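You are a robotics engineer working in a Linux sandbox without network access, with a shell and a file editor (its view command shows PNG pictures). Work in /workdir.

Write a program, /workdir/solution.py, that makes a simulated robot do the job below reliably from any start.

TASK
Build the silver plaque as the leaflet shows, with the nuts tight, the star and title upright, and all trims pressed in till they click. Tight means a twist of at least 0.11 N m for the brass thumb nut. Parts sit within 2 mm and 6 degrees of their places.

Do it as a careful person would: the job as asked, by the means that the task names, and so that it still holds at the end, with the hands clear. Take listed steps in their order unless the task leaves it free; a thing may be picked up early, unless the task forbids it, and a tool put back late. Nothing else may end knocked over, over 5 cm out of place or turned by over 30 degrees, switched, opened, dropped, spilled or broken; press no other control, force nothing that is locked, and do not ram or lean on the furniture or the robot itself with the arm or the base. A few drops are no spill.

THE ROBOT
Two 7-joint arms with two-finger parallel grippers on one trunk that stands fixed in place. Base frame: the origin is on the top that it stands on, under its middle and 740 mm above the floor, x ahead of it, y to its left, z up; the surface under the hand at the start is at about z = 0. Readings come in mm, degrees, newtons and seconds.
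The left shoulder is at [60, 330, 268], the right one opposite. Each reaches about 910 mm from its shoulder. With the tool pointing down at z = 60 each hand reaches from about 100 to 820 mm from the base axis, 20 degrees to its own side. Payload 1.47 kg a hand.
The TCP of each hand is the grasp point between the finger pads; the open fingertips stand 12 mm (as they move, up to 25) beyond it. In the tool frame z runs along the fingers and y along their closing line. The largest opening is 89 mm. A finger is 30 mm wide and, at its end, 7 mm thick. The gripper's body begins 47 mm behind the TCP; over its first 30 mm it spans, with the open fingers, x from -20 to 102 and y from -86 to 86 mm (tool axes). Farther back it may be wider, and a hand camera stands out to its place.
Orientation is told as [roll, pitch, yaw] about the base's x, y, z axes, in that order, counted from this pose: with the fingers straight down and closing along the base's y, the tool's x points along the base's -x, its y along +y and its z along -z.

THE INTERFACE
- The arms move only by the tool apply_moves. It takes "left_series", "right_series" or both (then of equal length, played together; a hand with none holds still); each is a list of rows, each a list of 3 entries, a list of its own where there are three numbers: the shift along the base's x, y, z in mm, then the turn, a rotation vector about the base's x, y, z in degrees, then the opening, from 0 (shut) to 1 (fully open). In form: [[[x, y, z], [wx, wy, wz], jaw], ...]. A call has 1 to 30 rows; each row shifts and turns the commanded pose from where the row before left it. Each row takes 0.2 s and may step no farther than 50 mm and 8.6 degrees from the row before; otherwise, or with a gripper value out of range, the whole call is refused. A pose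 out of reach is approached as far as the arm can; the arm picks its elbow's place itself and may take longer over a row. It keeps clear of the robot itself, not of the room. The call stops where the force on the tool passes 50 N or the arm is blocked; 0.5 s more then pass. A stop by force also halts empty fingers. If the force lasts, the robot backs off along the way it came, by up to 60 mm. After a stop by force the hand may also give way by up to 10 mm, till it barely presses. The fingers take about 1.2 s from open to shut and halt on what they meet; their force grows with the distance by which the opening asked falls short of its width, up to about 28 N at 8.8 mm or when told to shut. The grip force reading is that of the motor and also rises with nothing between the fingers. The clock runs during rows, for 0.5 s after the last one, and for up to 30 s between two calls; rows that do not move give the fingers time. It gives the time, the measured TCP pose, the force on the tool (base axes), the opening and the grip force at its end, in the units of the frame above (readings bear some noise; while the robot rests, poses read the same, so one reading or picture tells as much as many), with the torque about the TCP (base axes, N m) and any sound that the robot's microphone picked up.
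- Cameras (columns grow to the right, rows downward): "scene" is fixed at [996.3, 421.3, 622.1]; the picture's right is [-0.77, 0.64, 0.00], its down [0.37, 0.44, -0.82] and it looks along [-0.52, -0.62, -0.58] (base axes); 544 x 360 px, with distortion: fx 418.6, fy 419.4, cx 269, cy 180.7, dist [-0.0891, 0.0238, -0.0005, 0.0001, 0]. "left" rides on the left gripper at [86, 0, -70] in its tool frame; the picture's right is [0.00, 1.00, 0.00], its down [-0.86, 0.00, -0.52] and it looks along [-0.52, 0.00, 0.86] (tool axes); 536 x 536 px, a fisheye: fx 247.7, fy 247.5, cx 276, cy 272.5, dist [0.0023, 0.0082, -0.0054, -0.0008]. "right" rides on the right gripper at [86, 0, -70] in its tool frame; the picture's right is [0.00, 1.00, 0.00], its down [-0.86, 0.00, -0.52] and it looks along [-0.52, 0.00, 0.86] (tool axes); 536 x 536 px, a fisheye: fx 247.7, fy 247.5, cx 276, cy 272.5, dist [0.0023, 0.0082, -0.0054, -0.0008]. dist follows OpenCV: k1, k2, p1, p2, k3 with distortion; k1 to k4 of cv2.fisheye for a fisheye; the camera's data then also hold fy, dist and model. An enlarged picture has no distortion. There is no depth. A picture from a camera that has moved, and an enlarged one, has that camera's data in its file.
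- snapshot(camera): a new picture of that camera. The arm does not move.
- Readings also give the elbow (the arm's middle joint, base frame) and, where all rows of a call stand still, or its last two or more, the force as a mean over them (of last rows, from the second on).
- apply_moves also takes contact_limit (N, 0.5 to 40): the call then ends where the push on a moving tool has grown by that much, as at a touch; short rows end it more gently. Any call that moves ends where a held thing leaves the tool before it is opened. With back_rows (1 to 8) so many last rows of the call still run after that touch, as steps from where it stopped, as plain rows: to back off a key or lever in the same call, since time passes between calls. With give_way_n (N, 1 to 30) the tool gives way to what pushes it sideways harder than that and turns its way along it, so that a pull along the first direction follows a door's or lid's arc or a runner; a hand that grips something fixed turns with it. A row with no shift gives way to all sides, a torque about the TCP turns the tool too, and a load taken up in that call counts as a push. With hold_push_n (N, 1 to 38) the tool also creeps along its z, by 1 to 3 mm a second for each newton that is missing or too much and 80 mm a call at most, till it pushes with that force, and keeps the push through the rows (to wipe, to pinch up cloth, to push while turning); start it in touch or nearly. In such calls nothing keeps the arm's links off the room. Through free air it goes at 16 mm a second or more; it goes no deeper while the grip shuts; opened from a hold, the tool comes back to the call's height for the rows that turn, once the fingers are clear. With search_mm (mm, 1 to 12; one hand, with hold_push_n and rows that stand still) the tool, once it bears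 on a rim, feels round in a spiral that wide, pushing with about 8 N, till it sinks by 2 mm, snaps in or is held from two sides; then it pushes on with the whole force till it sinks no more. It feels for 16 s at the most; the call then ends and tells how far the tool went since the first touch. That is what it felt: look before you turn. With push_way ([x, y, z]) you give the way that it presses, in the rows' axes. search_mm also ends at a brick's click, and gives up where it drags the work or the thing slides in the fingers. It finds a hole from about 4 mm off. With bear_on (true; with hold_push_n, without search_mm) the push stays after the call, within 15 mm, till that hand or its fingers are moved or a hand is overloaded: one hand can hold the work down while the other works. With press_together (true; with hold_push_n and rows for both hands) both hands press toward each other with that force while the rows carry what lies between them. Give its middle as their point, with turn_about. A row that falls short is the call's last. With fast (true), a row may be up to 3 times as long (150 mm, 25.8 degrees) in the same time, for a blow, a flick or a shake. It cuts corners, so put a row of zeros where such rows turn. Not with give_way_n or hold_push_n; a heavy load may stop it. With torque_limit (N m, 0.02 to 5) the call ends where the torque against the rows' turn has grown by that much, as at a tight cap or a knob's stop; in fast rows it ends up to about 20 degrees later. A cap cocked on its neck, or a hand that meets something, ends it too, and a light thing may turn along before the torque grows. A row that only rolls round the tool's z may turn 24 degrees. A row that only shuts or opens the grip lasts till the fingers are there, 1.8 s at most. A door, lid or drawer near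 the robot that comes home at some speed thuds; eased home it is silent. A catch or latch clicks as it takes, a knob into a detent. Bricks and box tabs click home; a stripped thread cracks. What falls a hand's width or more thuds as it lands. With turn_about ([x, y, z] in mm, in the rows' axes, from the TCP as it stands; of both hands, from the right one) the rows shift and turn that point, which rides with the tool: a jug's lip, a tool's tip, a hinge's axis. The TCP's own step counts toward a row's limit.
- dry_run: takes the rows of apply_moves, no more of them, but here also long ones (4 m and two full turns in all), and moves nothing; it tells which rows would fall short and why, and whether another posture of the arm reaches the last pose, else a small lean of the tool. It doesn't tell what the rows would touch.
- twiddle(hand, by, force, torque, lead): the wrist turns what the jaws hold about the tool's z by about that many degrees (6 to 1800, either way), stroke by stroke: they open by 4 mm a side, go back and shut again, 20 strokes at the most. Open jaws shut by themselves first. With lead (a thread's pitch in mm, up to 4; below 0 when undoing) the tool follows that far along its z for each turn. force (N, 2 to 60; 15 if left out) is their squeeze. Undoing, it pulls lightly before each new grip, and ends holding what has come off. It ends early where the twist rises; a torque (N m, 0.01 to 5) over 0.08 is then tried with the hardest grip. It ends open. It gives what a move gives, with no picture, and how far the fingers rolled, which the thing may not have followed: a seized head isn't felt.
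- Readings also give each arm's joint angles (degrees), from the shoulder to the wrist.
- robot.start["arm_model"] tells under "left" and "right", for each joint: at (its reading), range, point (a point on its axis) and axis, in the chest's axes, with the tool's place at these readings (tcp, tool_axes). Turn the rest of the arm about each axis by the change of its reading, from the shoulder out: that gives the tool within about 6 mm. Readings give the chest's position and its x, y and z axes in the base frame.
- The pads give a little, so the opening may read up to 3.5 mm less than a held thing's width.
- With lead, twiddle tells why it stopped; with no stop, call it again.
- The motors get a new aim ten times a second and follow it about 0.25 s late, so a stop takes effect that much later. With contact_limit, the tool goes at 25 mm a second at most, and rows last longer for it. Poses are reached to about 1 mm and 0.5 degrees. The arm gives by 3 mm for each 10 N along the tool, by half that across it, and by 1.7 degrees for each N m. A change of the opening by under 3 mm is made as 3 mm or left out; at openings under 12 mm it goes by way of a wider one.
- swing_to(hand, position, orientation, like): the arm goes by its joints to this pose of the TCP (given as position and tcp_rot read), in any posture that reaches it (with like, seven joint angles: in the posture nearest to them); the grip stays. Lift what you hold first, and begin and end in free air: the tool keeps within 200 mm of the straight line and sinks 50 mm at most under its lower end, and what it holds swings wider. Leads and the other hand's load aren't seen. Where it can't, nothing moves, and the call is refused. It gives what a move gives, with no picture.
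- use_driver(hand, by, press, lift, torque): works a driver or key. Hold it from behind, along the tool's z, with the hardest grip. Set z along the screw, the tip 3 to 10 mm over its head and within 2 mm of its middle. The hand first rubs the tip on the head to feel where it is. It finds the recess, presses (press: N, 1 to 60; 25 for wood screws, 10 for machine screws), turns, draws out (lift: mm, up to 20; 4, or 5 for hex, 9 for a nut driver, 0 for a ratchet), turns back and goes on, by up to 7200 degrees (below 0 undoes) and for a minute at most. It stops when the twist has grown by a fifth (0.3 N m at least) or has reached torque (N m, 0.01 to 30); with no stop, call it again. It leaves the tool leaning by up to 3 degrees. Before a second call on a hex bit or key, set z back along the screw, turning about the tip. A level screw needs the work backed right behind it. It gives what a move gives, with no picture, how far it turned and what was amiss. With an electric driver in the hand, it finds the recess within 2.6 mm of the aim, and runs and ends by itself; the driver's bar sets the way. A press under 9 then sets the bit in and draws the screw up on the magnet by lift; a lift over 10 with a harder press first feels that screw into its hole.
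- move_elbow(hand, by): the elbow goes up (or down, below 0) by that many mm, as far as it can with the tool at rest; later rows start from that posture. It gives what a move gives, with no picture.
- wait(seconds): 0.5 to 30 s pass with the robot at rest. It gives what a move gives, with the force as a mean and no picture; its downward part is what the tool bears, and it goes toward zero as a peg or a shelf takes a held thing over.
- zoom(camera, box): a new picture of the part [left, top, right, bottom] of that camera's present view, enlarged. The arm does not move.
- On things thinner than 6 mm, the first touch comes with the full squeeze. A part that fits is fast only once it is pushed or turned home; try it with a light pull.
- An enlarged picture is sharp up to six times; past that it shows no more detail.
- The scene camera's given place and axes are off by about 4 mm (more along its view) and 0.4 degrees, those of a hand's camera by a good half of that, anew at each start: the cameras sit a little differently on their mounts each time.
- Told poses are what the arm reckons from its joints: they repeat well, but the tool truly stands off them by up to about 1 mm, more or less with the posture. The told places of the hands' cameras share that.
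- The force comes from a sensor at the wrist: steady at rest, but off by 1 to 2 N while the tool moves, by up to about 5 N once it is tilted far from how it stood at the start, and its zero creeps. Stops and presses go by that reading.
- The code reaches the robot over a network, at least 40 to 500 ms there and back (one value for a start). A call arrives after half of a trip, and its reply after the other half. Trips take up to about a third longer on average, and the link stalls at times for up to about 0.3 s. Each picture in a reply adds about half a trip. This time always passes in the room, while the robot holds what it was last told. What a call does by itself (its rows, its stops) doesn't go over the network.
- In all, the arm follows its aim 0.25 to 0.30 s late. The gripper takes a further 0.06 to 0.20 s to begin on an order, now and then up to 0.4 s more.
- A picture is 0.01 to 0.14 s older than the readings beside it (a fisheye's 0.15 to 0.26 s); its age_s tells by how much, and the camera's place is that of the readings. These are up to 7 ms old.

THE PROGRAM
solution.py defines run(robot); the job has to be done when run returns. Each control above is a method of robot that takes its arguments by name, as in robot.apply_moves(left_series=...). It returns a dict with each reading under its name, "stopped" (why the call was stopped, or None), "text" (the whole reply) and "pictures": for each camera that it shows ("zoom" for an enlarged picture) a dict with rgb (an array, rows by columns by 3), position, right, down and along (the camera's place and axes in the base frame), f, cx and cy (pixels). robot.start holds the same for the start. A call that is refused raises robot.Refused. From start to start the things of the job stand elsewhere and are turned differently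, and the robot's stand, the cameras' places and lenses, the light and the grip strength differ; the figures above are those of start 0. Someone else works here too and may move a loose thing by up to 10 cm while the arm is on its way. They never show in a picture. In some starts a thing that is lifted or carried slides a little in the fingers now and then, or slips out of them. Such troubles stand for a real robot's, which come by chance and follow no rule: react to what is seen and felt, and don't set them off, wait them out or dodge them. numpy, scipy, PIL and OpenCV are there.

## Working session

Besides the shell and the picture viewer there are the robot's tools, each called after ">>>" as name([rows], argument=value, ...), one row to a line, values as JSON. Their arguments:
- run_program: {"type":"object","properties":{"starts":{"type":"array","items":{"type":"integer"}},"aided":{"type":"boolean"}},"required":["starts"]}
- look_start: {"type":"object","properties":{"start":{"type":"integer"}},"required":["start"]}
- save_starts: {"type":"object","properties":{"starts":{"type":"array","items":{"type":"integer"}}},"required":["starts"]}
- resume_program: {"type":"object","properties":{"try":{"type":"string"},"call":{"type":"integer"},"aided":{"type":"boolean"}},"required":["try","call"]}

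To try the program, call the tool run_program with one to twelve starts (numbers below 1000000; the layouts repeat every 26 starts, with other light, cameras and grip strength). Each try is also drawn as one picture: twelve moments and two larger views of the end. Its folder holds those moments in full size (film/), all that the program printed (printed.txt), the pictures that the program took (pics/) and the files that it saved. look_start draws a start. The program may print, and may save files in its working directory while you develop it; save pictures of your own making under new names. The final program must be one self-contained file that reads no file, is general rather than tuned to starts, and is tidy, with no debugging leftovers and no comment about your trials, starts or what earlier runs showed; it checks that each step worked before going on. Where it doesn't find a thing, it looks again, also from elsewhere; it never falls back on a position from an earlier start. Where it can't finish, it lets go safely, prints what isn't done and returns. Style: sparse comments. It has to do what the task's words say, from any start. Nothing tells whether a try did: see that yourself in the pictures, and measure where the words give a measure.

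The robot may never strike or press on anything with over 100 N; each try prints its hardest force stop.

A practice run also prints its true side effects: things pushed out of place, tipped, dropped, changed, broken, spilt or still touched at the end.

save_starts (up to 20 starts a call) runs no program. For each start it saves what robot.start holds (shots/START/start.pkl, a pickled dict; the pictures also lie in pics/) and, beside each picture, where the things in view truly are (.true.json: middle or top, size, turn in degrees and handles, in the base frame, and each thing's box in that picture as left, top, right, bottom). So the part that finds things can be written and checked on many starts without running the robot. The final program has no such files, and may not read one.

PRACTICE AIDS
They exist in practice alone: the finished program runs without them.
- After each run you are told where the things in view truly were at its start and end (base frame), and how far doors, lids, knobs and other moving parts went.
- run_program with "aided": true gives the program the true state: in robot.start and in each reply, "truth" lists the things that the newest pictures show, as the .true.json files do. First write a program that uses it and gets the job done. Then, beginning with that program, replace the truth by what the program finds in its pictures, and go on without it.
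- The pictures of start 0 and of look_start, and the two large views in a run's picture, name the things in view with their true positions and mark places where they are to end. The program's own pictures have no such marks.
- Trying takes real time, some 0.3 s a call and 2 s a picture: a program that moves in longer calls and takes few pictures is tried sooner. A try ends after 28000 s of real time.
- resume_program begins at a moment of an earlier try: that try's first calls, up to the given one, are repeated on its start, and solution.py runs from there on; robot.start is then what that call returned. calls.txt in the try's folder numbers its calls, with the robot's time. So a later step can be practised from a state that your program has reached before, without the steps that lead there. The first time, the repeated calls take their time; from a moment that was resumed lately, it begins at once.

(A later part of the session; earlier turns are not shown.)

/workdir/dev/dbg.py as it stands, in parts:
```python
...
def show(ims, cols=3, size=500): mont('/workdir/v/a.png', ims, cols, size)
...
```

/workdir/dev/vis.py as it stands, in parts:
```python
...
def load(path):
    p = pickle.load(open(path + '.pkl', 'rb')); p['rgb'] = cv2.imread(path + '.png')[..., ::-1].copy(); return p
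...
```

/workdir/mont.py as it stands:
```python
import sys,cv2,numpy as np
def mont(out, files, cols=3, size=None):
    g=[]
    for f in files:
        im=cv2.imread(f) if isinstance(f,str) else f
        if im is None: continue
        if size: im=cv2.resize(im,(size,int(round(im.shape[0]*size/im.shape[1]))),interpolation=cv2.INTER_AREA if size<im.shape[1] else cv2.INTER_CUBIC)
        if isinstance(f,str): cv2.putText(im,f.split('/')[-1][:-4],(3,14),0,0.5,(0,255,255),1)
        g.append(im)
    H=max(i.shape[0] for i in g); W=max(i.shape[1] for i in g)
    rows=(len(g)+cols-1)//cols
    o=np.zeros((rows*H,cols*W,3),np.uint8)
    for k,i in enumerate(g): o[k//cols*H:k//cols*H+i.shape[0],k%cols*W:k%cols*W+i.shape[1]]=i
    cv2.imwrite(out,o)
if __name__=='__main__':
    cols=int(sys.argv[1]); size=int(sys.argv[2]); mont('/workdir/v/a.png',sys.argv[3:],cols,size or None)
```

View /workdir/start0/pics/000_scene.png

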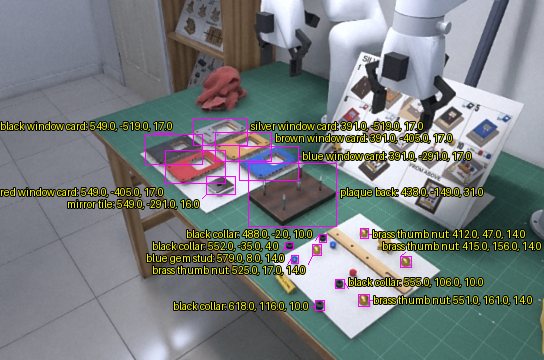

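```bash
cd /workdir; ls runs/011_start15 | head -30; cat runs/011_start15/printed.txt | cut -c1-260 | head -70; ls runs/017_start15 | head; 
```

```text
001_cal.png
001_cal.view
002_cal.png
002_cal.view
003_cal.png
003_cal.view
004_cal.png
004_cal.view
005_cal.png
005_cal.view
006_brown.png
006_brown.view
007_board.png
007_board.view
008_held.png
008_held.view
009_hover.png
009_hover.view
010_seat.png
010_seat.view
011_after.png
011_after.view
012_mirror.png
012_mirror.view
013_board.png
013_board.view
014_held.png
014_held.view
015_hover.png
015_hover.view
{'name': 'plaque back', 'centre': [418.0, -35.0, 31.0], 'size': [126.0, 170.0, 63.0], 'yaw': 90.0, 'tilt': 0, 'foot_top_z': [0.0, 63.0]}
cal [ 390.69 -304.39   13.88   -0.03   -0.06 -179.94] 0.9039870947545368 [-0.4   2.09 -0.1   0.1   0.19 -0.13]
brown [ 390.76 -304.41   13.83    0.02    0.02 -179.95] 0.9816195575991085
at r 34.9 [428.7, -304.8, 35.8] [0.0, 0.0, -89.9] F [-0.2, -0.1, 0.1] T [0.0, -0.04, 0.0] gap 66.8 0.0 stop None []
grip r 36.6 [429.2, -304.6, 35.9] [0.0, -0.1, -90.4] F [0.1, -0.3, 2.3] T [0.0, -0.05, -0.02] gap 59.2 18.2 stop None []
lift r 39.7 [428.8, -304.3, 130.0] [-0.2, 0.1, -89.8] F [-0.4, -0.3, 0.0] T [0.04, -0.06, 0.0] gap 59.2 18.3 stop None []
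board [417.46 -35.1    0.     0.     0.   179.8 ] 179.79605905191636 0.796516983288127
held [-0.77  0.44  0.18  0.06 -0.1  -0.28] 0.904954332236558
hover r 52.6 [455.5, -34.9, 86.8] [-0.1, 0.0, -90.4] F [-0.2, -0.4, -0.1] T [0.06, -0.04, -0.01] gap 59.2 18.3 stop None []
in r 55.4 [455.0, -34.4, 79.0] [0.3, -0.3, -90.4] F [-0.3, -0.1, 0.0] T [0.01, -0.04, 0.0] gap 59.2 18.5 stop None []
down r 57.1 [454.9, -34.4, 71.8] [0.2, -0.3, -90.4] F [-0.4, -0.4, -0.2] T [0.03, -0.05, 0.0] gap 59.2 18.1 stop stopped in row 4 (right hand): the force on the tool changed by as much as was asked; the commanded pose now lies on the row's line, as far along a
open r 59.0 [455.1, -34.4, 72.1] [0.3, -0.3, -90.4] F [-0.4, -0.3, 0.0] T [0.04, -0.05, 0.0] gap 64.5 0.0 stop None []
placed [ 0.09 -0.17 20.11 -0.05 -0.06  0.09] 0.9192534803249487 real 78.74762487411499
mirror [ 548.7  -190.37   13.59    0.02    0.01  179.86] 0.8932164647130866
at r 77.0 [548.9, -190.8, 37.1] [-0.1, 0.6, -90.0] F [-0.2, -0.4, -0.1] T [0.05, -0.04, 0.0] gap 59.6 0.1 stop None []
grip r 78.2 [549.0, -190.8, 37.1] [-0.1, 0.6, -90.5] F [-0.3, -0.3, 0.1] T [0.05, -0.03, 0.0] gap 52.1 17.8 stop None []
lift r 81.4 [548.6, -190.3, 130.1] [0.0, -0.1, -90.0] F [-0.2, -0.2, -0.2] T [0.02, -0.03, -0.01] gap 52.1 18.3 stop None []
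board [417.88 -35.16   0.     0.     0.   179.94] 179.94323846658511 0.777679200571523
held [-0.12  1.28  0.5  -0.2   0.48 -0.26] 0.9192011511934459
hover r 94.1 [398.9, -33.8, 75.8] [-0.4, 0.5, -90.2] F [-0.2, -0.3, -0.1] T [0.05, -0.02, -0.01] gap 52.1 18.7 stop None []
in r 98.0 [398.8, -34.6, 61.9] [-0.4, 0.5, -90.2] F [-0.2, -0.1, 0.0] T [0.01, -0.03, -0.01] gap 52.1 18.3 stop None []
down r 100.0 [398.9, -34.1, 47.6] [-0.4, 0.3, -90.2] F [-0.4, -0.6, 0.8] T [0.0, -0.07, -0.02] gap 52.1 17.9 stop stopped in row 5 (right hand): the force on the tool changed by as much as was asked; the commanded pose now lies on the row's line, as far along 
open r 101.8 [399.0, -34.1, 47.5] [-0.8, 0.5, -90.2] F [-0.4, -0.3, 0.1] T [0.03, -0.07, 0.0] gap 58.0 0.1 stop None []
placed [18.33 -0.39 30.36 -0.88 -0.08 -0.25] 0.7469646310456767 real 137.08121609687805
black [ 548.99 -418.06   13.48    0.02    0.02 -179.98] 0.8778224929199134
at r 120.9 [583.5, -418.3, 34.5] [-0.2, -0.3, -89.9] F [-0.1, -0.2, 0.2] T [0.05, -0.01, 0.0] gap 72.0 0.1 stop None []
grip r 122.7 [583.6, -418.3, 34.6] [-0.2, -0.3, -89.9] F [0.0, -0.4, 0.5] T [0.07, -0.02, -0.01] gap 64.0 18.4 stop None []
lift r 125.8 [583.5, -418.6, 130.3] [0.1, 0.0, -89.9] F [-0.1, -0.3, -0.2] T [0.04, -0.01, -0.01] gap 64.0 17.6 stop None []
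board [417.45 -34.93   0.     0.     0.   179.93] 179.92583897516943 0.7979498898118663
held [ 0.77  0.43  0.04 -0.04 -0.12 -0.09] 0.7844431746768001
hover r 139.3 [453.3, -34.2, 85.4] [-0.5, -0.2, -90.0] F [-0.3, -0.3, 0.0] T [0.04, -0.05, 0.0] gap 64.0 18.5 stop None []
in r 142.0 [452.1, -34.8, 78.6] [0.2, -0.1, -89.9] F [-0.2, -0.2, -0.2] T [0.01, -0.03, 0.0] gap 64.0 17.9 stop None []
down r 143.7 [452.5, -34.9, 71.0] [0.2, -0.1, -90.0] F [0.0, -0.2, 0.2] T [0.03, -0.01, 0.0] gap 64.0 17.9 stop stopped in row 4 (right hand): the force on the tool changed by as much as was asked; the commanded pose now lies on the row's line, as far along as
open r 145.8 [452.6, -34.8, 71.3] [0.2, -0.1, -89.5] F [-0.1, -0.2, 0.0] T [0.03, -0.02, 0.0] gap 69.9 0.1 stop None []
placed [ 0.35 -0.35 25.15  0.23  0.46  0.18] 0.45502669987231886 real 194.2188220024109
blue [ 390.77 -190.48   13.99    0.08    0.03 -179.95] 0.9338714186186082
at r 163.8 [427.2, -189.3, 35.7] [0.1, 0.0, -89.9] F [-0.2, -0.3, 0.0] T [0.04, -0.03, 0.0] gap 69.9 0.0 stop None []
grip r 165.8 [428.1, -190.0, 36.1] [-0.1, 0.2, -89.9] F [-0.3, -0.3, 0.3] T [0.04, -0.03, 0.0] gap 60.9 27.3 stop None []
lift r 169.0 [427.8, -190.6, 130.5] [0.0, -0.6, -89.8] F [0.0, -0.1, -0.5] T [0.01, -0.01, 0.0] gap 60.9 27.7 stop None []
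board [417.38 -34.93   0.     0.     0.   179.91] 179.90513331568286 0.8349169353427806
held [-0.56  0.93  0.01  0.06 -0.17 -0.01] 0.9118297561833607
hover r 181.8 [453.5, -33.4, 86.4] [0.0, 0.3, -90.3] F [-0.1, -0.5, -0.3] T [0.06, 0.0, 0.0] gap 60.9 27.4 stop None []
in r 184.4 [454.5, -34.0, 79.9] [0.1, 0.4, -89.7] F [-0.3, -0.4, -0.1] T [0.08, -0.02, -0.01] gap 60.9 27.0 stop None []
down r 186.1 [454.3, -34.1, 72.6] [-0.1, 0.3, -89.8] F [-0.8, -0.6, 0.5] T [0.05, 0.02, -0.04] gap 60.9 27.6 stop stopped in row 4 (right hand): the force on the tool changed by as much as was asked; the commanded pose now lies on the row's line, as far along 
open r 187.9 [454.3, -33.9, 72.6] [-0.1, 0.3, -89.8] F [-0.3, -0.3, 0.1] T [0.05, -0.04, -0.01] gap 66.8 0.1 stop None []
placed [ 0.07  0.19 30.48 -0.16 -0.01  0.  ] 0.8387061711863587 real 246.23866748809814
red [ 548.61 -303.88   13.74    0.04    0.04 -179.96] 0.9473208579651239
at r 206.0 [586.4, -304.0, 35.7] [0.0, 0.2, -90.0] F [-0.1, -0.3, -0.1] T [0.05, -0.02, 0.0] gap 66.8 0.1 stop None []
grip r 207.7 [586.3, -304.0, 35.7] [0.0, 0.2, -90.0] F [-0.3, -0.5, 0.3] T [0.07, -0.04, 0.0] gap 58.0 17.9 stop None []
lift r 210.9 [587.1, -304.4, 130.6] [-0.3, -0.2, -90.0] F [-0.2, -0.4, -0.4] T [0.05, -0.01, 0.0] gap 58.0 18.4 stop None []
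board [418.22 -35.03   0.     0.     0.   179.96] 179.96002790299178 0.8218678275662264
held [ 0.65  0.87 -0.1   0.09 -0.16 -0.1 ] 0.8848195797989462
hover r 224.0 [456.3, -34.4, 85.8] [0.1, 0.2, -90.0] F [-0.2, -0.5, -0.2] T [0.08, -0.03, 0.01] gap 58.0 17.9 stop None []
in r 226.8 [456.2, -34.5, 80.3] [0.4, 0.6, -89.5] F [-0.5, -0.4, -0.1] T [0.02, -0.01, -0.02] gap 58.0 17.7 stop None []
down r 228.4 [456.2, -34.9, 72.9] [0.2, 0.4, -89.8] F [-0.4, -0.5, 0.0] T [0.04, 0.0, 0.0] gap 58.0 17.6 stop stopped in row 4 (right hand): the force on the tool changed by as much as was asked; the commanded pose now lies on the row's line, as far along as t
open r 230.4 [456.3, -34.7, 73.1] [0.3, 0.5, -89.8] F [-0.2, -0.4, -0.1] T [0.05, -0.03, -0.01] gap 64.0 0.1 stop None []
placed [ 1.05  0.33 35.64 -0.16  0.26  0.06] 0.813911052836391 real 313.3520803451538
silver [ 391.14 -418.28   14.26    0.01    0.02 -179.93] 0.9341566180753184
at r 249.4 [430.3, -418.5, 36.2] [0.0, -0.1, -89.8] F [0.0, -0.3, -0.1] T [0.04, -0.01, -0.01] gap 61.1 0.0 stop None []
grip r 251.4 [430.5, -418.5, 36.3] [0.0, -0.1, -89.8] F [0.0, -0.2, 0.1] T [0.03, 0.01, -0.01] gap 54.8 15.9 stop None []
lift r 254.9 [430.9, -418.3, 130.2] [-0.1, 0.6, -90.2] F [0.0, -0.4, -0.4] T [0.08, -0.01, -0.01] gap 54.8 16.0 stop None []
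board [ 417.86  -35.07    0.     -0.     -0.   -179.82] -179.81530254385274 0.8369958888847767
held [ 0.43  0.68 -0.5   0.22 -0.12  0.03] 0.8122023125241935
hover r 268.7 [457.3, -34.9, 87.0] [0.4, 0.4, -89.8] F [0.1, -0.5, -0.3] T [0.08, 0.02, 0.0] gap 54.8 15.8 stop None []
in r 271.3 [458.0, -34.7, 79.7] [0.1, 0.0, -89.8] F [0.0, -0.5, -0.2] T [0.07, 0.0, 0.0] gap 54.8 15.9 stop None []
down r 273.2 [457.3, -35.0, 63.6] [0.0, 0.0, -89.8] F [0.0, -0.5, 0.1] T [0.08, 0.0, -0.01] gap 54.8 16.5 stop None []
seat r 274.6 [457.4, -34.9, 63.2] [0.0, -0.1, -89.8] F [-0.1, -0.3, 0.4] T [0.05, 0.01, -0.02] gap 54.8 16.2 stop stopped in row 3 (right hand): the force on the tool changed by as much as was asked; the commanded pose now lies on the row's line, as far along 
   z off 2.5830416601367574
open r 276.7 [457.4, -35.0, 63.1] [0.0, -0.1, -89.8] F [-0.2, -0.4, 0.0] T [0.07, -0.03, -0.01] gap 60.5 0.0 stop None []
placed [ 0.18 -0.02 40.97  0.18  0.21 -0.07] 0.9119364596566911 real 392.95152592658997
001_silver.png
001_silver.view
002_p_nut.png
002_p_nut.view
003_p_nut.png
003_p_nut.view
004_p_nut.png
004_p_nut.view
005_held.png
005_held.view
```

```bash
cd /workdir; cat dev/e6.py dev/e7.py; cut -c1-300 runs/017_start15/log.txt | tail -75
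```

```text
def run(robot):
    rig=Rig(robot); T=robot.start; R=rig.right; L=rig.left; t0=_time.time()
    pb=truth(T,'plaque')[0]; print(pb)
    L.go(pose((450,400,250),tool_axes(90)))
    def eye(P,yaw,z): return pose((P[0],P[1],z)-tool_axes(yaw)@[86,0,0],tool_axes(yaw))
    def around(shape,at,m=8):
        lo,hi=shape.points.min(0)-[m,m,0],shape.points.max(0)+[m,m,0]
        return carry(at,box(*[np.linspace(a,b,3) for a,b in zip(lo,hi)]))
    c=truth(T,'brown')[0]['centre']; at=flat(c[0],c[1],14,180); f=CARD_FACES['brown']; vs=[]
    for g in [pose((c[0],c[1],150),tool_axes(-60)),eye(c,-90,130),pose((c[0],c[1],150),tool_axes(-240)),eye(c,-270,130),eye(c,-180,130)]:
        R.go(g); vs.append(keep(R.look(around(f,at)),'cal'))
    at,q=calibrate(vs,f,at,(9,9,.3,.1,.1,3),(6,4,2,1,1)); print('cal',p6(at),q,p6(R.mount.fix))
    P=flat(*pb['centre'][:2],0,180)
    level=BOARD
    for name in ['brown','mirror','black','blue','red','silver']:
        c=truth(T,name if name=='mirror' else name+' window')[0]['centre']; f=MIRROR_FACE if name=='mirror' else CARD_FACES[name]
        at=flat(c[0],c[1],14,180); R.go(eye(c,-90,130))
        v=keep(R.look(around(f,at)),name); at,q=fit([v],f,at,(9,9,.3,.1,.1,3),(6,4,2,1,1)); print(name,p6(at),q)
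        if name=='mirror': width,mid=52,0; H=4
        else: inner=WINDOW_X-WINDOWS[name]/2; width=inner+67; mid=(inner-67)/2; H=5
        G=at@pose((mid,0,0.8+tip_reach(width)),tool_axes(90)); G[:3,:3]=tool_axes(R.yaw(G))
        R.go(shifted(G,UP*40),shifted(G,UP*8),opening=width+8); R.go(G,step=4,exact=True); state(R,'at')
        R.grip(width-(4 if name!='blue' else 8)); state(R,'grip'); held=inverse(R.at)@at
        R.go(shifted(G,UP*10),step=4); R.go(pose((*G[:2,3],130),G[:3,:3])); state(R,'lift')
        R.go(eye(P[:3,3],-90,130))
        v=keep(R.look(around(BOARD_SOLID,P)),'board'); P,q=fit([v],BOARD_SOLID,P,(9,9,0,0,0,5),(8,4,2,1,1),board_edge); print('board',p6(P),yaw_of(P),q)
        v=keep(R.look(around(f,R.at@held)),'held'); a,q=fit([v],f,v.tool@held,(2,2,2,2,2,2),(3,2,1,1)); new=inverse(v.tool)@a; print('held',p6(inverse(held)@new),q); held=new
        z=BOARD if name=='mirror' else level; top=PIN_TOP if name=='mirror' else POST_TOP
        S=P@flat(WINDOW_X if name=='mirror' else 0,0,z)@inverse(held)
        R.go(shifted(S,UP*(130-S[2,3])),shifted(S,UP*(top+10-z))); R.go(shifted(S,UP*(top+2-z)),step=4,exact=True); state(R,'hover')
        keep(R.look(),'hover')
        met=R.feel(shifted(S,UP*(top-(12 if name=='mirror' else 5)-z))); state(R,'in')
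        if not met: met=R.feel(shifted(S,UP*2.5),4,4); state(R,'down')
        if not met: met=R.feel(shifted(S,-UP*2),2,1); state(R,'seat'); print('   z off',R.at[2,3]-S[2,3])
        keep(R.look(),'seat')
        R.grip(width+6); state(R,'open'); R.go(shifted(R.at,UP*10),step=4); R.go(pose((*S[:2,3],130),S[:3,:3]))
        R.go(eye(P[:3,3],-90,130)); v=keep(R.look(around(BOARD_SOLID,P)),'after')
        a,q=fit([v],f,P@flat(WINDOW_X if name=='mirror' else 0,0,z),(3,3,3,1,1,3),(3,2,1,1)); print('placed',p6(inverse(P)@a),q,'real',_time.time()-t0)
        if name!='mirror': level+=5
def run(robot):
    rig=Rig(robot); L=rig.left; rng=np.random.default_rng(0); out=[]
    G=pose((480,250,120),tool_axes(150))
    L.play(L.rows([G])+[L.row()]*2); cmd=G.copy()
    def do(tag,rows):
        nonlocal cmd
        L.play(rows)
        for r in rows: cmd=nudged(cmd,np.r_[r[0],r[1]])
        a=L.at; e=np.r_[a[:3,3]-cmd[:3,3],turn_of(a[:3,:3]@cmd[:3,:3].T)]
        out.append((tag,cmd.copy(),a,L.read('joint angles'))); print(tag,e,L.read('joint angles'))
    do('0',[L.row()]); do('0',[L.row()]*5)
    for ax in (0,2,5):
        for s in [1]*4+[-1]*6+[1]*2:
            d=np.zeros(6); d[ax]=s*(0.5 if ax<3 else 0.3); do(f'ax{ax}{s:+d}',[L.row(d[:3],d[3:])])
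    for k in range(6):
        d=np.r_[rng.normal(size=3)*10,rng.normal(size=3)*3]
        do('move',[L.row(d[:3],d[3:]),L.row(-d[:3],-d[3:]),L.row()])
        u=np.array([1,1,1,.7,.7,.7])*rng.choice([-1,1],6); rows=[]; last=0
        for amp in (2,-1.6,1.2,-.9,.6,-.4,.2,0):
            rows.append(L.row(u[:3]*(amp-last),u[3:]*(amp-last))); last=amp
        do('   dither',rows)
    for k in range(2):
        do('up',[L.row((0,0,10))]*2)
        for j in range(5): do('down',[L.row((0,0,-2))]*2)
    _pickle.dump(out,open('arm.pkl','wb'))
in l 758.4 [363.5, -0.1, 89.4] [0.1, -0.3, -109.8] F [-0.2, 0.4, 1.1] T [-0.03, -0.01, 0.03] gap 18.1 22.3 ['stopped in row 6 (left hand): the force on the tool changed ']
  z off -2.1624470911324636 [154.7, -29.8, -105.2, 129.9, -39.4, 48.7, 146.0]
stroke0 l 762.1 [364.1, -0.0, 88.9] [0.0, -0.2, 43.3] F [0.4, 0.1, 0.7] T [-0.01, 0.07, 0.02] gap 18.1 17.2 []
stroke1 l 769.0 [362.6, 1.3, 88.6] [0.0, -0.1, 42.4] F [-2.1, 2.1, 2.2] T [-0.04, 0.09, 0.04] gap 16.8 17.9 []
stroke2 l 776.8 [365.9, 1.1, 86.4] [0.0, 0.1, 43.4] F [0.4, 2.4, 1.4] T [0.03, 0.01, 0.04] gap 18.1 18.7 []
stroke3 l 783.9 [363.1, 1.3, 86.8] [0.0, -0.1, 42.7] F [-2.1, 3.0, 4.3] T [0.03, 0.07, 0.04] gap 16.8 16.7 []
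stroke4 l 791.8 [365.1, 0.6, 85.9] [-0.3, 0.3, 43.5] F [0.9, 2.0, 1.2] T [0.05, 0.0, 0.01] gap 18.1 15.6 []
stroke5 l 799.1 [362.9, 1.5, 86.5] [0.3, -0.4, 42.6] F [-2.1, 2.8, 1.7] T [-0.01, 0.03, 0.04] gap 16.8 16.6 []
stroke6 l 806.8 [365.2, 0.7, 84.7] [-0.3, 0.1, 43.4] F [0.5, 1.0, 0.8] T [-0.03, 0.05, 0.01] gap 18.1 16.0 []
stroke7 l 814.5 [363.3, 1.4, 85.1] [0.2, 0.0, 42.6] F [-2.2, 2.4, 1.9] T [0.01, 0.01, 0.02] gap 16.8 16.5 []
stroke8 l 821.7 [365.2, 0.2, 83.2] [-0.2, -0.1, 43.5] F [1.7, -0.3, 2.4] T [0.06, 0.01, 0.01] gap 18.1 18.3 []
stroke9 l 828.8 [362.1, 2.0, 83.7] [0.5, 0.4, 42.3] F [-2.5, 2.4, 1.5] T [0.06, 0.02, 0.04] gap 16.8 16.8 []
stroke10 l 836.4 [365.9, 0.1, 83.1] [-0.7, 0.0, 89.0] F [-1.8, -0.9, 0.8] T [0.02, 0.06, -0.13] gap 17.2 15.2 ['stopped in row 10 (left hand): the torque grew by the amount asked; the commanded pose is now the measured one']
wait l 837.7 [366.3, 0.7, 83.1] [-0.7, 0.1, 89.1] F [-1.5, -1.8, 0.9] T [-0.05, 0.09, -0.06] gap 17.2 15.1 []
wait l 839.0 [366.3, 0.7, 83.1] [-0.7, 0.1, 89.1] F [-1.4, -1.7, 0.9] T [-0.06, 0.1, -0.03] gap 17.2 15.2 []
zero l 846.1 [364.5, 2.9, 82.9] [0.2, -0.2, -109.8] F [0.4, 0.2, 0.7] T [-0.03, 0.05, 0.02] gap 23.5 0.5 []
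slow0 l 850.8 [366.2, 2.3, 83.6] [0.3, -0.2, -118.4] F [0.5, -0.3, 1.1] T [-0.02, 0.05, -0.04] gap 17.6 27.9 ['stopped in row 6 (left hand): the torque grew by the amount asked; the commanded pose is now the measured one']
slow1 l 852.1 [366.2, 2.2, 83.6] [0.3, -0.2, -119.0] F [0.3, -0.5, 1.4] T [0.03, 0.04, -0.03] gap 17.6 27.8 ['stopped in row 2 (left hand): the torque grew by the amount asked; the commanded pose is now the measured one']
slow2 l 853.3 [366.2, 2.2, 83.6] [0.2, -0.2, -119.1] F [0.2, -0.1, 1.4] T [0.01, 0.07, 0.03] gap 17.6 28.1 ['stopped in row 2 (left hand): the torque grew by the amount asked; the commanded pose is now the measured one']
slow3 l 854.5 [366.3, 2.3, 83.6] [0.2, -0.3, -120.0] F [0.3, -0.5, 1.2] T [0.04, 0.08, -0.03] gap 17.6 28.1 ['stopped in row 2 (left hand): the torque grew by the amount asked; the commanded pose is now the measured one']
zero l 855.8 [366.2, 2.3, 83.5] [0.2, -0.3, -120.0] F [0.2, -0.1, 0.9] T [0.02, 0.05, 0.02] gap 23.5 0.0 []
silver [421.52 -37.1   41.16   0.01   0.   176.49] 0.9075602482411839
real 597.3020887374878
nut [469.65 104.49   6.02   0.     0.     0.  ] 0 0.81
at l 878.4 [469.4, 104.4, 36.9] [0.1, 0.0, 90.2] F [-0.7, 1.4, 5.2] T [0.01, 0.11, 0.0] gap 26.9 0.5 []
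grip l 879.9 [469.4, 103.9, 36.8] [0.2, 0.1, 90.2] F [-1.4, 0.4, 5.8] T [0.08, 0.14, 0.01] gap 16.8 18.7 []
lift l 883.0 [469.6, 104.8, 130.6] [0.1, 0.0, 90.2] F [0.3, -0.2, 0.5] T [0.05, 0.05, 0.01] gap 16.8 18.0 []
held [  -0.64    0.     30.78 -127.35  126.91    0.11] [  -0.28   -0.12   30.55 -127.38  127.01    0.13] 0.8701600617521165
hover l 896.0 [480.8, -5.4, 94.6] [0.1, 0.1, -110.1] F [0.2, 0.1, 0.7] T [-0.01, 0.03, 0.01] gap 16.8 18.5 []
  off [-0.1  -0.07  0.45] [-0.06  0.13  0.1 ]
in l 897.7 [480.6, -5.3, 93.4] [0.0, 0.1, -110.1] F [0.1, 0.1, 1.2] T [0.02, 0.07, 0.02] gap 16.8 18.1 ['stopped in row 4 (left hand): the force on the tool changed ']
  z off 0.3468013790497082 [167.3, -38.6, -120.7, 108.7, -40.2, 56.5, 135.0]
stroke0 l 900.9 [480.0, -5.3, 90.4] [0.1, 0.1, 42.5] F [-2.4, -1.2, 2.1] T [0.01, 0.05, 0.04] gap 16.8 18.0 []
stroke1 l 908.7 [482.4, -4.8, 91.0] [0.2, 0.1, 43.3] F [2.7, 1.0, 1.0] T [-0.01, 0.01, 0.04] gap 17.6 22.5 []
stroke2 l 916.2 [480.1, -6.6, 91.4] [-0.2, -0.2, 42.8] F [2.0, -0.1, 2.0] T [-0.04, -0.06, 0.03] gap 17.2 18.2 []
stroke3 l 923.9 [480.4, -4.9, 89.7] [0.3, 0.3, 43.1] F [-1.8, 1.7, 2.2] T [0.03, 0.09, 0.02] gap 18.1 22.9 []
stroke4 l 931.6 [481.6, -6.2, 90.3] [-0.3, -0.1, 43.1] F [3.4, 1.0, 2.1] T [0.0, 0.04, 0.04] gap 18.1 20.5 []
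stroke5 l 939.0 [478.9, -5.5, 88.9] [0.4, 0.2, 43.0] F [-2.4, 1.4, 2.0] T [0.02, 0.07, 0.04] gap 16.8 22.4 []
stroke6 l 946.5 [482.7, -5.9, 89.4] [-0.5, -0.4, 43.1] F [2.7, 0.8, 2.0] T [-0.04, -0.08, 0.03] gap 18.1 24.8 []
stroke7 l 953.9 [478.8, -5.8, 88.0] [0.0, 0.0, 42.8] F [-0.2, 0.5, 0.8] T [0.01, 0.02, 0.01] gap 17.2 23.0 []
stroke8 l 961.4 [480.3, -6.0, 88.0] [0.2, 0.2, 43.1] F [-1.3, 1.8, 3.1] T [-0.03, 0.05, 0.01] gap 18.1 24.4 []
stroke9 l 969.0 [480.6, -5.1, 87.1] [-0.2, -0.2, 43.1] F [-0.2, -0.2, 0.9] T [0.04, 0.06, 0.01] gap 17.6 19.0 []
stroke10 l 976.7 [481.5, -5.8, 86.6] [0.0, 0.0, 42.8] F [0.6, 1.0, 3.0] T [0.06, 0.06, 0.08] gap 17.2 19.8 []
stroke11 l 982.8 [479.3, -6.3, 86.5] [0.1, 0.4, -144.6] F [0.1, 0.2, 1.3] T [0.01, 0.16, -0.07] gap 17.2 20.5 ['stopped in row 4 (left hand): the torque grew by the amount asked; the commanded pose is now the measured one']
wait l 984.1 [479.3, -6.3, 86.5] [0.1, 0.4, -144.5] F [-1.1, -0.8, 0.9] T [0.02, 0.17, -0.01] gap 17.2 20.6 []
wait l 985.4 [479.4, -6.3, 86.5] [0.1, 0.3, -144.4] F [-1.6, -0.6, 1.0] T [-0.01, 0.2, 0.0] gap 17.2 19.6 []
zero l 989.4 [481.1, -5.3, 86.8] [-0.1, -0.1, -109.9] F [0.4, 0.0, 1.1] T [0.01, 0.07, 0.01] gap 23.9 0.0 []
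slow0 l 992.2 [481.8, -5.6, 86.6] [-0.2, -0.1, -111.0] F [0.2, 0.7, 1.2] T [-0.05, 0.09, -0.02] gap 17.6 28.0 ['stopped in row 3 (left hand): the torque grew by the amount asked; the commanded pose is now the measured one']
slow1 l 993.5 [481.8, -5.7, 86.6] [-0.2, -0.1, -111.5] F [0.4, -0.2, 1.2] T [0.02, 0.06, -0.02] gap 17.6 27.2 ['stopped in row 2 (left hand): the torque grew by the amount asked; the commanded pose is now the measured one']
slow2 l 994.7 [481.8, -5.8, 86.6] [-0.1, -0.2, -111.5] F [0.5, -0.1, 1.5] T [0.0, 0.08, -0.02] gap 17.6 27.9 ['stopped in row 2 (left hand): the torque grew by the amount asked; the commanded pose is now the measured one']
slow3 l 995.9 [481.7, -5.8, 86.6] [-0.1, -0.2, -111.9] F [0.6, 0.4, 1.8] T [0.0, 0.11, -0.02] gap 17.6 27.7 ['stopped in row 2 (left hand): the torque grew by the amount asked; the commanded pose is now the measured one']
zero l 997.7 [481.7, -5.8, 86.5] [-0.1, -0.2, -111.9] F [0.5, 0.1, 1.1] T [0.0, 0.09, 0.03] gap 23.5 0.1 []
silver [421.39 -37.27  41.24   0.     0.   177.19] 0.2190570923178764
real 1182.3499402999878
title [403.25 256.2   10.75   0.     0.   127.39] 0 0.78
at l 1017.4 [404.0, 256.5, 36.2] [0.1, 0.3, -142.5] F [0.2, 0.0, 1.1] T [0.01, 0.05, 0.02] gap 23.5 0.1 []
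grip l 1019.1 [403.9, 256.4, 36.2] [0.1, 0.3, -142.5] F [0.2, 0.0, 1.0] T [0.01, 0.06, 0.03] gap 16.8 25.2 []
lift l 1022.1 [404.3, 256.3, 129.2] [0.1, 0.3, -142.4] F [0.4, 0.3, 0.8] T [-0.03, 0.08, 0.01] gap 16.8 24.8 []
held [  -0.77    0.     25.45 -127.2   126.95   -0.22] [   0.33   -0.06   24.92 -125.35  125.2    -2.86] 0.8531028821047507
hover l 1034.4 [466.1, -38.8, 79.4] [0.1, 0.1, 87.1] F [0.5, 0.1, 0.9] T [-0.01, 0.09, 0.02] gap 16.8 24.7 []
  off [ 0.24 -0.3  -0.25] [ 0.09 -0.1   0.16]
in l 1036.9 [466.3, -39.2, 76.0] [0.1, 0.1, 87.1] F [0.3, 0.3, 1.5] T [-0.05, 0.07, 0.02] gap 16.8 25.0 ['stopped in row 6 (left hand): the force on the tool changed ']
  z off 4.849264774521927
push8 l 1040.0 [467.1, -40.1, 76.0] [0.0, 0.4, 87.1] F [0.0, 0.4, 7.0] T [-0.08, 0.07, 0.02] gap 16.8 25.5 []
  z off 4.849264774521927
push15 l 1042.5 [467.6, -40.6, 75.9] [-0.2, 0.5, 87.2] F [-0.4, 2.6, 15.1] T [0.0, 0.08, 0.01] gap 16.8 25.2 []
  z off 4.749264774521933
push25 l 1045.0 [468.4, -41.1, 76.0] [-0.4, 0.4, 87.3] F [-0.9, 7.1, 25.5] T [0.11, 0.13, 0.02] gap 16.8 25.3 []
  z off 4.849264774521927
push36 l 1047.4 [469.5, -42.2, 75.2] [-0.6, 0.7, 87.3] F [-1.8, 7.4, 34.7] T [0.15, 0.15, 0.04] gap 16.8 24.9 []
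  z off 4.04926477452193
top l 1059.7 [466.1, -39.6, 79.2] [0.1, 0.0, 90.2] F [0.6, 0.2, 1.5] T [-0.04, 0.11, 0.03] gap 0.0 21.5 ['stopped in row 8 (left hand): the force on the tool changed ']
  z off 0.6729091791008415
press l 1063.0 [466.6, -40.1, 77.7] [-0.2, -0.2, 90.1] F [-8.8, 16.6, 37.6] T [0.38, 0.35, 0.01] gap 0.0 22.2 ['heard: snap']
  z off -0.8270908208991585
```

```bash
cd /workdir; cat > /tmp/t20.py <<'E'
import sys; sys.path.insert(0,'/workdir/dev')
from dbg import *
st=pickle.load(open('/workdir/shots/0/start.pkl','rb'))
print([k for k in st]); print({s:[j['range'] for j in st['arm_model'][s]['joints']] if 'joints' in st['arm_model'][s] else st['arm_model'][s] for s in ('left','right')})
ims=[]
for s in range(26):
    st=pickle.load(open(f'/workdir/shots/{s}/start.pkl','rb')); T={}
    for c in ('left','right','scene'):
        for t in json.load(open(f'/workdir/shots/{s}/pics/000_{c}.true.json'))['things']: T.setdefault(t['name'],t)
    f=lambda n:(*np.round(T[n]['centre'][:2]).astype(int).tolist(),round(T[n]['yaw']+90))
    print(s,f('plaque back'),f('blue window card'),f('black window card'),f('mirror tile'),st['left_position'],st['right_position'],st['left_tcp_rot'][2],st['right_tcp_rot'][2])
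    ims.append(st['pictures']['scene']['rgb'][...,::-1].copy())
show(ims[:24],6,330)
E
python3 /tmp/t20.py; grep -h "joints allow" -r runs/017_start15/*.txt runs/016_start15/*.txt | head -3 | cut -c1-400; head -c 600 runs/017_start15/calls.txt
```

```text
['stopped', 'text', 'time_s', 'left_position', 'left_tcp_rot', 'left_ft_force', 'left_ft_torque', 'left_finger_gap', 'left_finger_force', 'left_joint angles', 'left_elbow', 'right_position', 'right_tcp_rot', 'right_ft_force', 'right_ft_torque', 'right_finger_gap', 'right_finger_force', 'right_joint angles', 'right_elbow', 'chest position', 'chest axes', 'pictures', 'arm_model']
{'left': {'at': [39.83, -11.28, -0.72, 118.94, -0.14, 72.34, -140.82], 'range': [[-175.0, 175.0], [-116.0, 118.0], [-175.0, 175.0], [-3.0, 181.0], [-175.0, 175.0], [-95.0, 178.0], [-175.0, 175.0]], 'point': [[60.0, 330.0, 0.0], [60.0, 330.0, 0.0], [16.0, 366.7, 287.4], [55.9, 334.2, 297.6], [327.3, 113.4, 267.6], [327.3, 113.4, 267.6], [386.2, 65.4, 170.6]], 'axis': [[0.0, 0.0, -1.0], [0.6406, 0.7679, 0.0], [0.1502, -0.1253, -0.9807], [0.6311, 0.7757, -0.0025], [-0.7387, 0.6019, 0.3034], [0.6316, 0.7753, -0.0002], [0.0001, 0.0002, 1.0]], 'slides': [False, False, False, False, False, False, False], 'tcp': [386.2, 65.4, 20.8], 'tool_axes': [[-1.0, -0.0001, 0.0001], [-0.0001, 1.0, -0.0002], [-0.0001, -0.0002, -1.0]]}, 'right': {'at': [73.78, -43.84, -44.17, 131.06, -29.07, 84.31, -138.06], 'range': [[-175.0, 175.0], [-116.0, 118.0], [-175.0, 175.0], [-3.0, 181.0], [-175.0, 175.0], [-95.0, 178.0], [-175.0, 175.0]], 'point': [[60.0, -330.0, 0.0], [60.0, -330.0, 0.0], [3.3, -524.9, 211.4], [46.0, -509.0, 237.4], [329.8, -304.9, 270.9], [329.8, -304.9, 270.9], [386.4, -254.2, 173.9]], 'axis': [[0.0, 0.0, 1.0], [-0.9602, 0.2793, 0.0], [-0.1935, -0.6651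, 0.7212], [-0.5483, 0.6829, 0.4827], [0.7405, 0.6647, -0.0991], [-0.668, 0.7442, -0.0009], [0.0006, -0.0007, -1.0]], 'slides': [False, False, False, False, False, False, False], 'tcp': [386.5, -254.3, 24.1], 'tool_axes': [[-1.0, 0.0004, -0.0006], [0.0004, 1.0, -0.0007], [0.0006, -0.0007, -1.0]]}}
0 (438, -149, 178) (391, -291, 180) (549, -519, 180) (549, -291, 180) [386.3, 65.3, 288.9] [386.4, -254.5, 292.0] 0.0 0.0
1 (414, -49, 4) (391, -191, 180) (549, -419, 180) (549, -191, 180) [434.4, 160.4, 291.3] [413.8, -205.1, 249.9] 0.0 0.1
2 (399, -43, 173) (391, -191, 180) (549, -419, 180) (549, -191, 180) [369.2, 131.3, 344.6] [549.5, -329.8, 217.0] 0.0 -0.1
3 (451, -31, 177) (391, -191, 180) (549, -419, 180) (549, -191, 180) [354.7, 165.8, 343.1] [353.1, -169.0, 325.1] 0.0 0.0
4 (415, 78, 180) (411, -88, 180) (569, -316, 180) (569, -88, 180) [375.1, 271.6, 337.2] [459.3, -55.1, 261.9] 0.0 0.0
5 (405, -42, 182) (391, -191, 180) (549, -419, 180) (549, -191, 180) [434.3, 160.8, 245.5] [417.5, -201.2, 299.4] 0.2 -0.3
6 (412, -52, 177) (391, -191, 180) (549, -419, 180) (549, -191, 180) [376.3, 109.1, 349.7] [549.7, -329.9, 216.5] 0.1 0.1
7 (428, -33, 177) (391, -191, 180) (549, -419, 180) (549, -191, 180) [354.5, 165.3, 339.9] [402.0, -227.8, 309.3] -0.1 0.0
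8 (436, -34, 175) (391, -191, 180) (549, -419, 180) (549, -191, 180) [409.7, 215.2, 290.9] [434.7, -157.1, 257.4] 0.0 0.1
9 (465, 63, 183) (391, -91, 180) (549, -319, 180) (549, -91, 180) [392.8, 244.7, 274.5] [488.0, -109.0, 251.2] 0.0 0.0
10 (442, 66, 177) (391, -91, 180) (549, -319, 180) (549, -91, 180) [374.1, 271.7, 321.3] [382.4, -86.9, 288.0] -0.1 0.0
11 (440, 70, 180) (395, -87, 179) (549, -318, 179) (553, -90, 179) [376.5, 268.9, 325.0] [384.2, -75.8, 330.9] -0.1 0.0
12 (404, 71, 178) (391, -91, 180) (549, -319, 180) (549, -91, 180) [370.6, 278.3, 332.5] [386.4, -61.2, 289.9] 0.2 0.1
13 (421, 56, 179) (391, -91, 180) (549, -319, 180) (549, -91, 180) [359.8, 291.5, 320.8] [390.1, -32.3, 282.2] 0.0 0.0
14 (433, 14, 185) (391, -141, 180) (549, -369, 180) (549, -141, 180) [379.4, 265.2, 310.5] [431.9, -166.5, 281.5] 0.0 0.0
15 (418, -35, 180) (391, -191, 180) (549, -419, 180) (549, -191, 180) [411.8, 211.2, 261.5] [372.2, -120.1, 307.7] 0.1 0.1
16 (429, 61, 186) (391, -91, 180) (549, -319, 180) (549, -91, 180) [373.4, 273.5, 352.3] [664.9, -329.9, 216.1] 0.0 0.0
17 (475, -32, 4) (391, -191, 180) (549, -419, 180) (549, -191, 180) [408.3, 217.5, 293.8] [412.1, -210.6, 310.3] 0.0 -0.1
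18 (427, 59, 173) (391, -91, 180) (549, -319, 180) (549, -91, 180) [347.4, 305.8, 332.7] [388.3, -51.3, 300.5] 0.1 0.0
19 (447, 69, 181) (391, -91, 180) (549, -319, 180) (549, -91, 180) [371.9, 275.5, 342.5] [461.8, -30.7, 350.8] 0.0 0.0
20 (422, 25, -5) (391, -141, 180) (549, -369, 180) (549, -141, 180) [394.0, 242.9, 316.8] [431.0, -169.2, 249.3] 0.0 0.0
21 (472, 62, 179) (417, -89, 180) (574, -318, 180) (575, -90, 180) [374.5, 271.7, 330.5] [454.7, -88.1, 275.9] 0.0 -0.1
22 (425, -34, 173) (391, -191, 180) (549, -419, 180) (549, -191, 180) [407.8, 219.3, 269.5] [549.5, -330.1, 269.3] 0.0 0.0
23 (462, 16, 182) (391, -141, 180) (549, -369, 180) (549, -141, 180) [396.3, 239.7, 286.3] [549.8, -330.3, 216.4] 0.0 0.0
24 (397, -70, 189) (391, -241, 180) (549, -469, 180) (549, -241, 180) [353.0, 168.9, 337.6] [366.8, -138.1, 350.6] 0.0 -0.1
25 (458, 61, 186) (391, -91, 180) (549, -319, 180) (549, -91, 180) [391.9, 246.2, 313.2] [388.8, -45.5, 288.9] 0.0 0.0
left joints allow a turn about the tool's z of: [280.0, -80.0]
1 3.2 s apply_moves
2 6.0 s apply_moves
3 6.3 s zoom
4 8.4 s apply_moves
5 8.8 s zoom
6 13.9 s apply_moves
7 14.2 s zoom
8 16.3 s apply_moves
9 16.7 s zoom
10 20.2 s apply_moves
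11 20.5 s zoom
12 24.1 s apply_moves
13 24.5 s zoom
14 26.6 s apply_moves
15 28.2 s apply_moves
16 29.5 s apply_moves
17 30.9 s apply_moves
18 32.2 s apply_moves
19 33.5 s apply_moves
20 34.9 s apply_moves
21 36.6 s apply_moves
22 38.2 s apply_moves
23 39.7 s apply_moves
24 41.6 s apply_moves
25 42.0 s zoom
26 42.5 s zoom
27 44.4 s apply_moves
28 46.1 s apply_moves
29 47.4 s apply_moves
30 48.7 s apply_moves
31 50.0 s 
```

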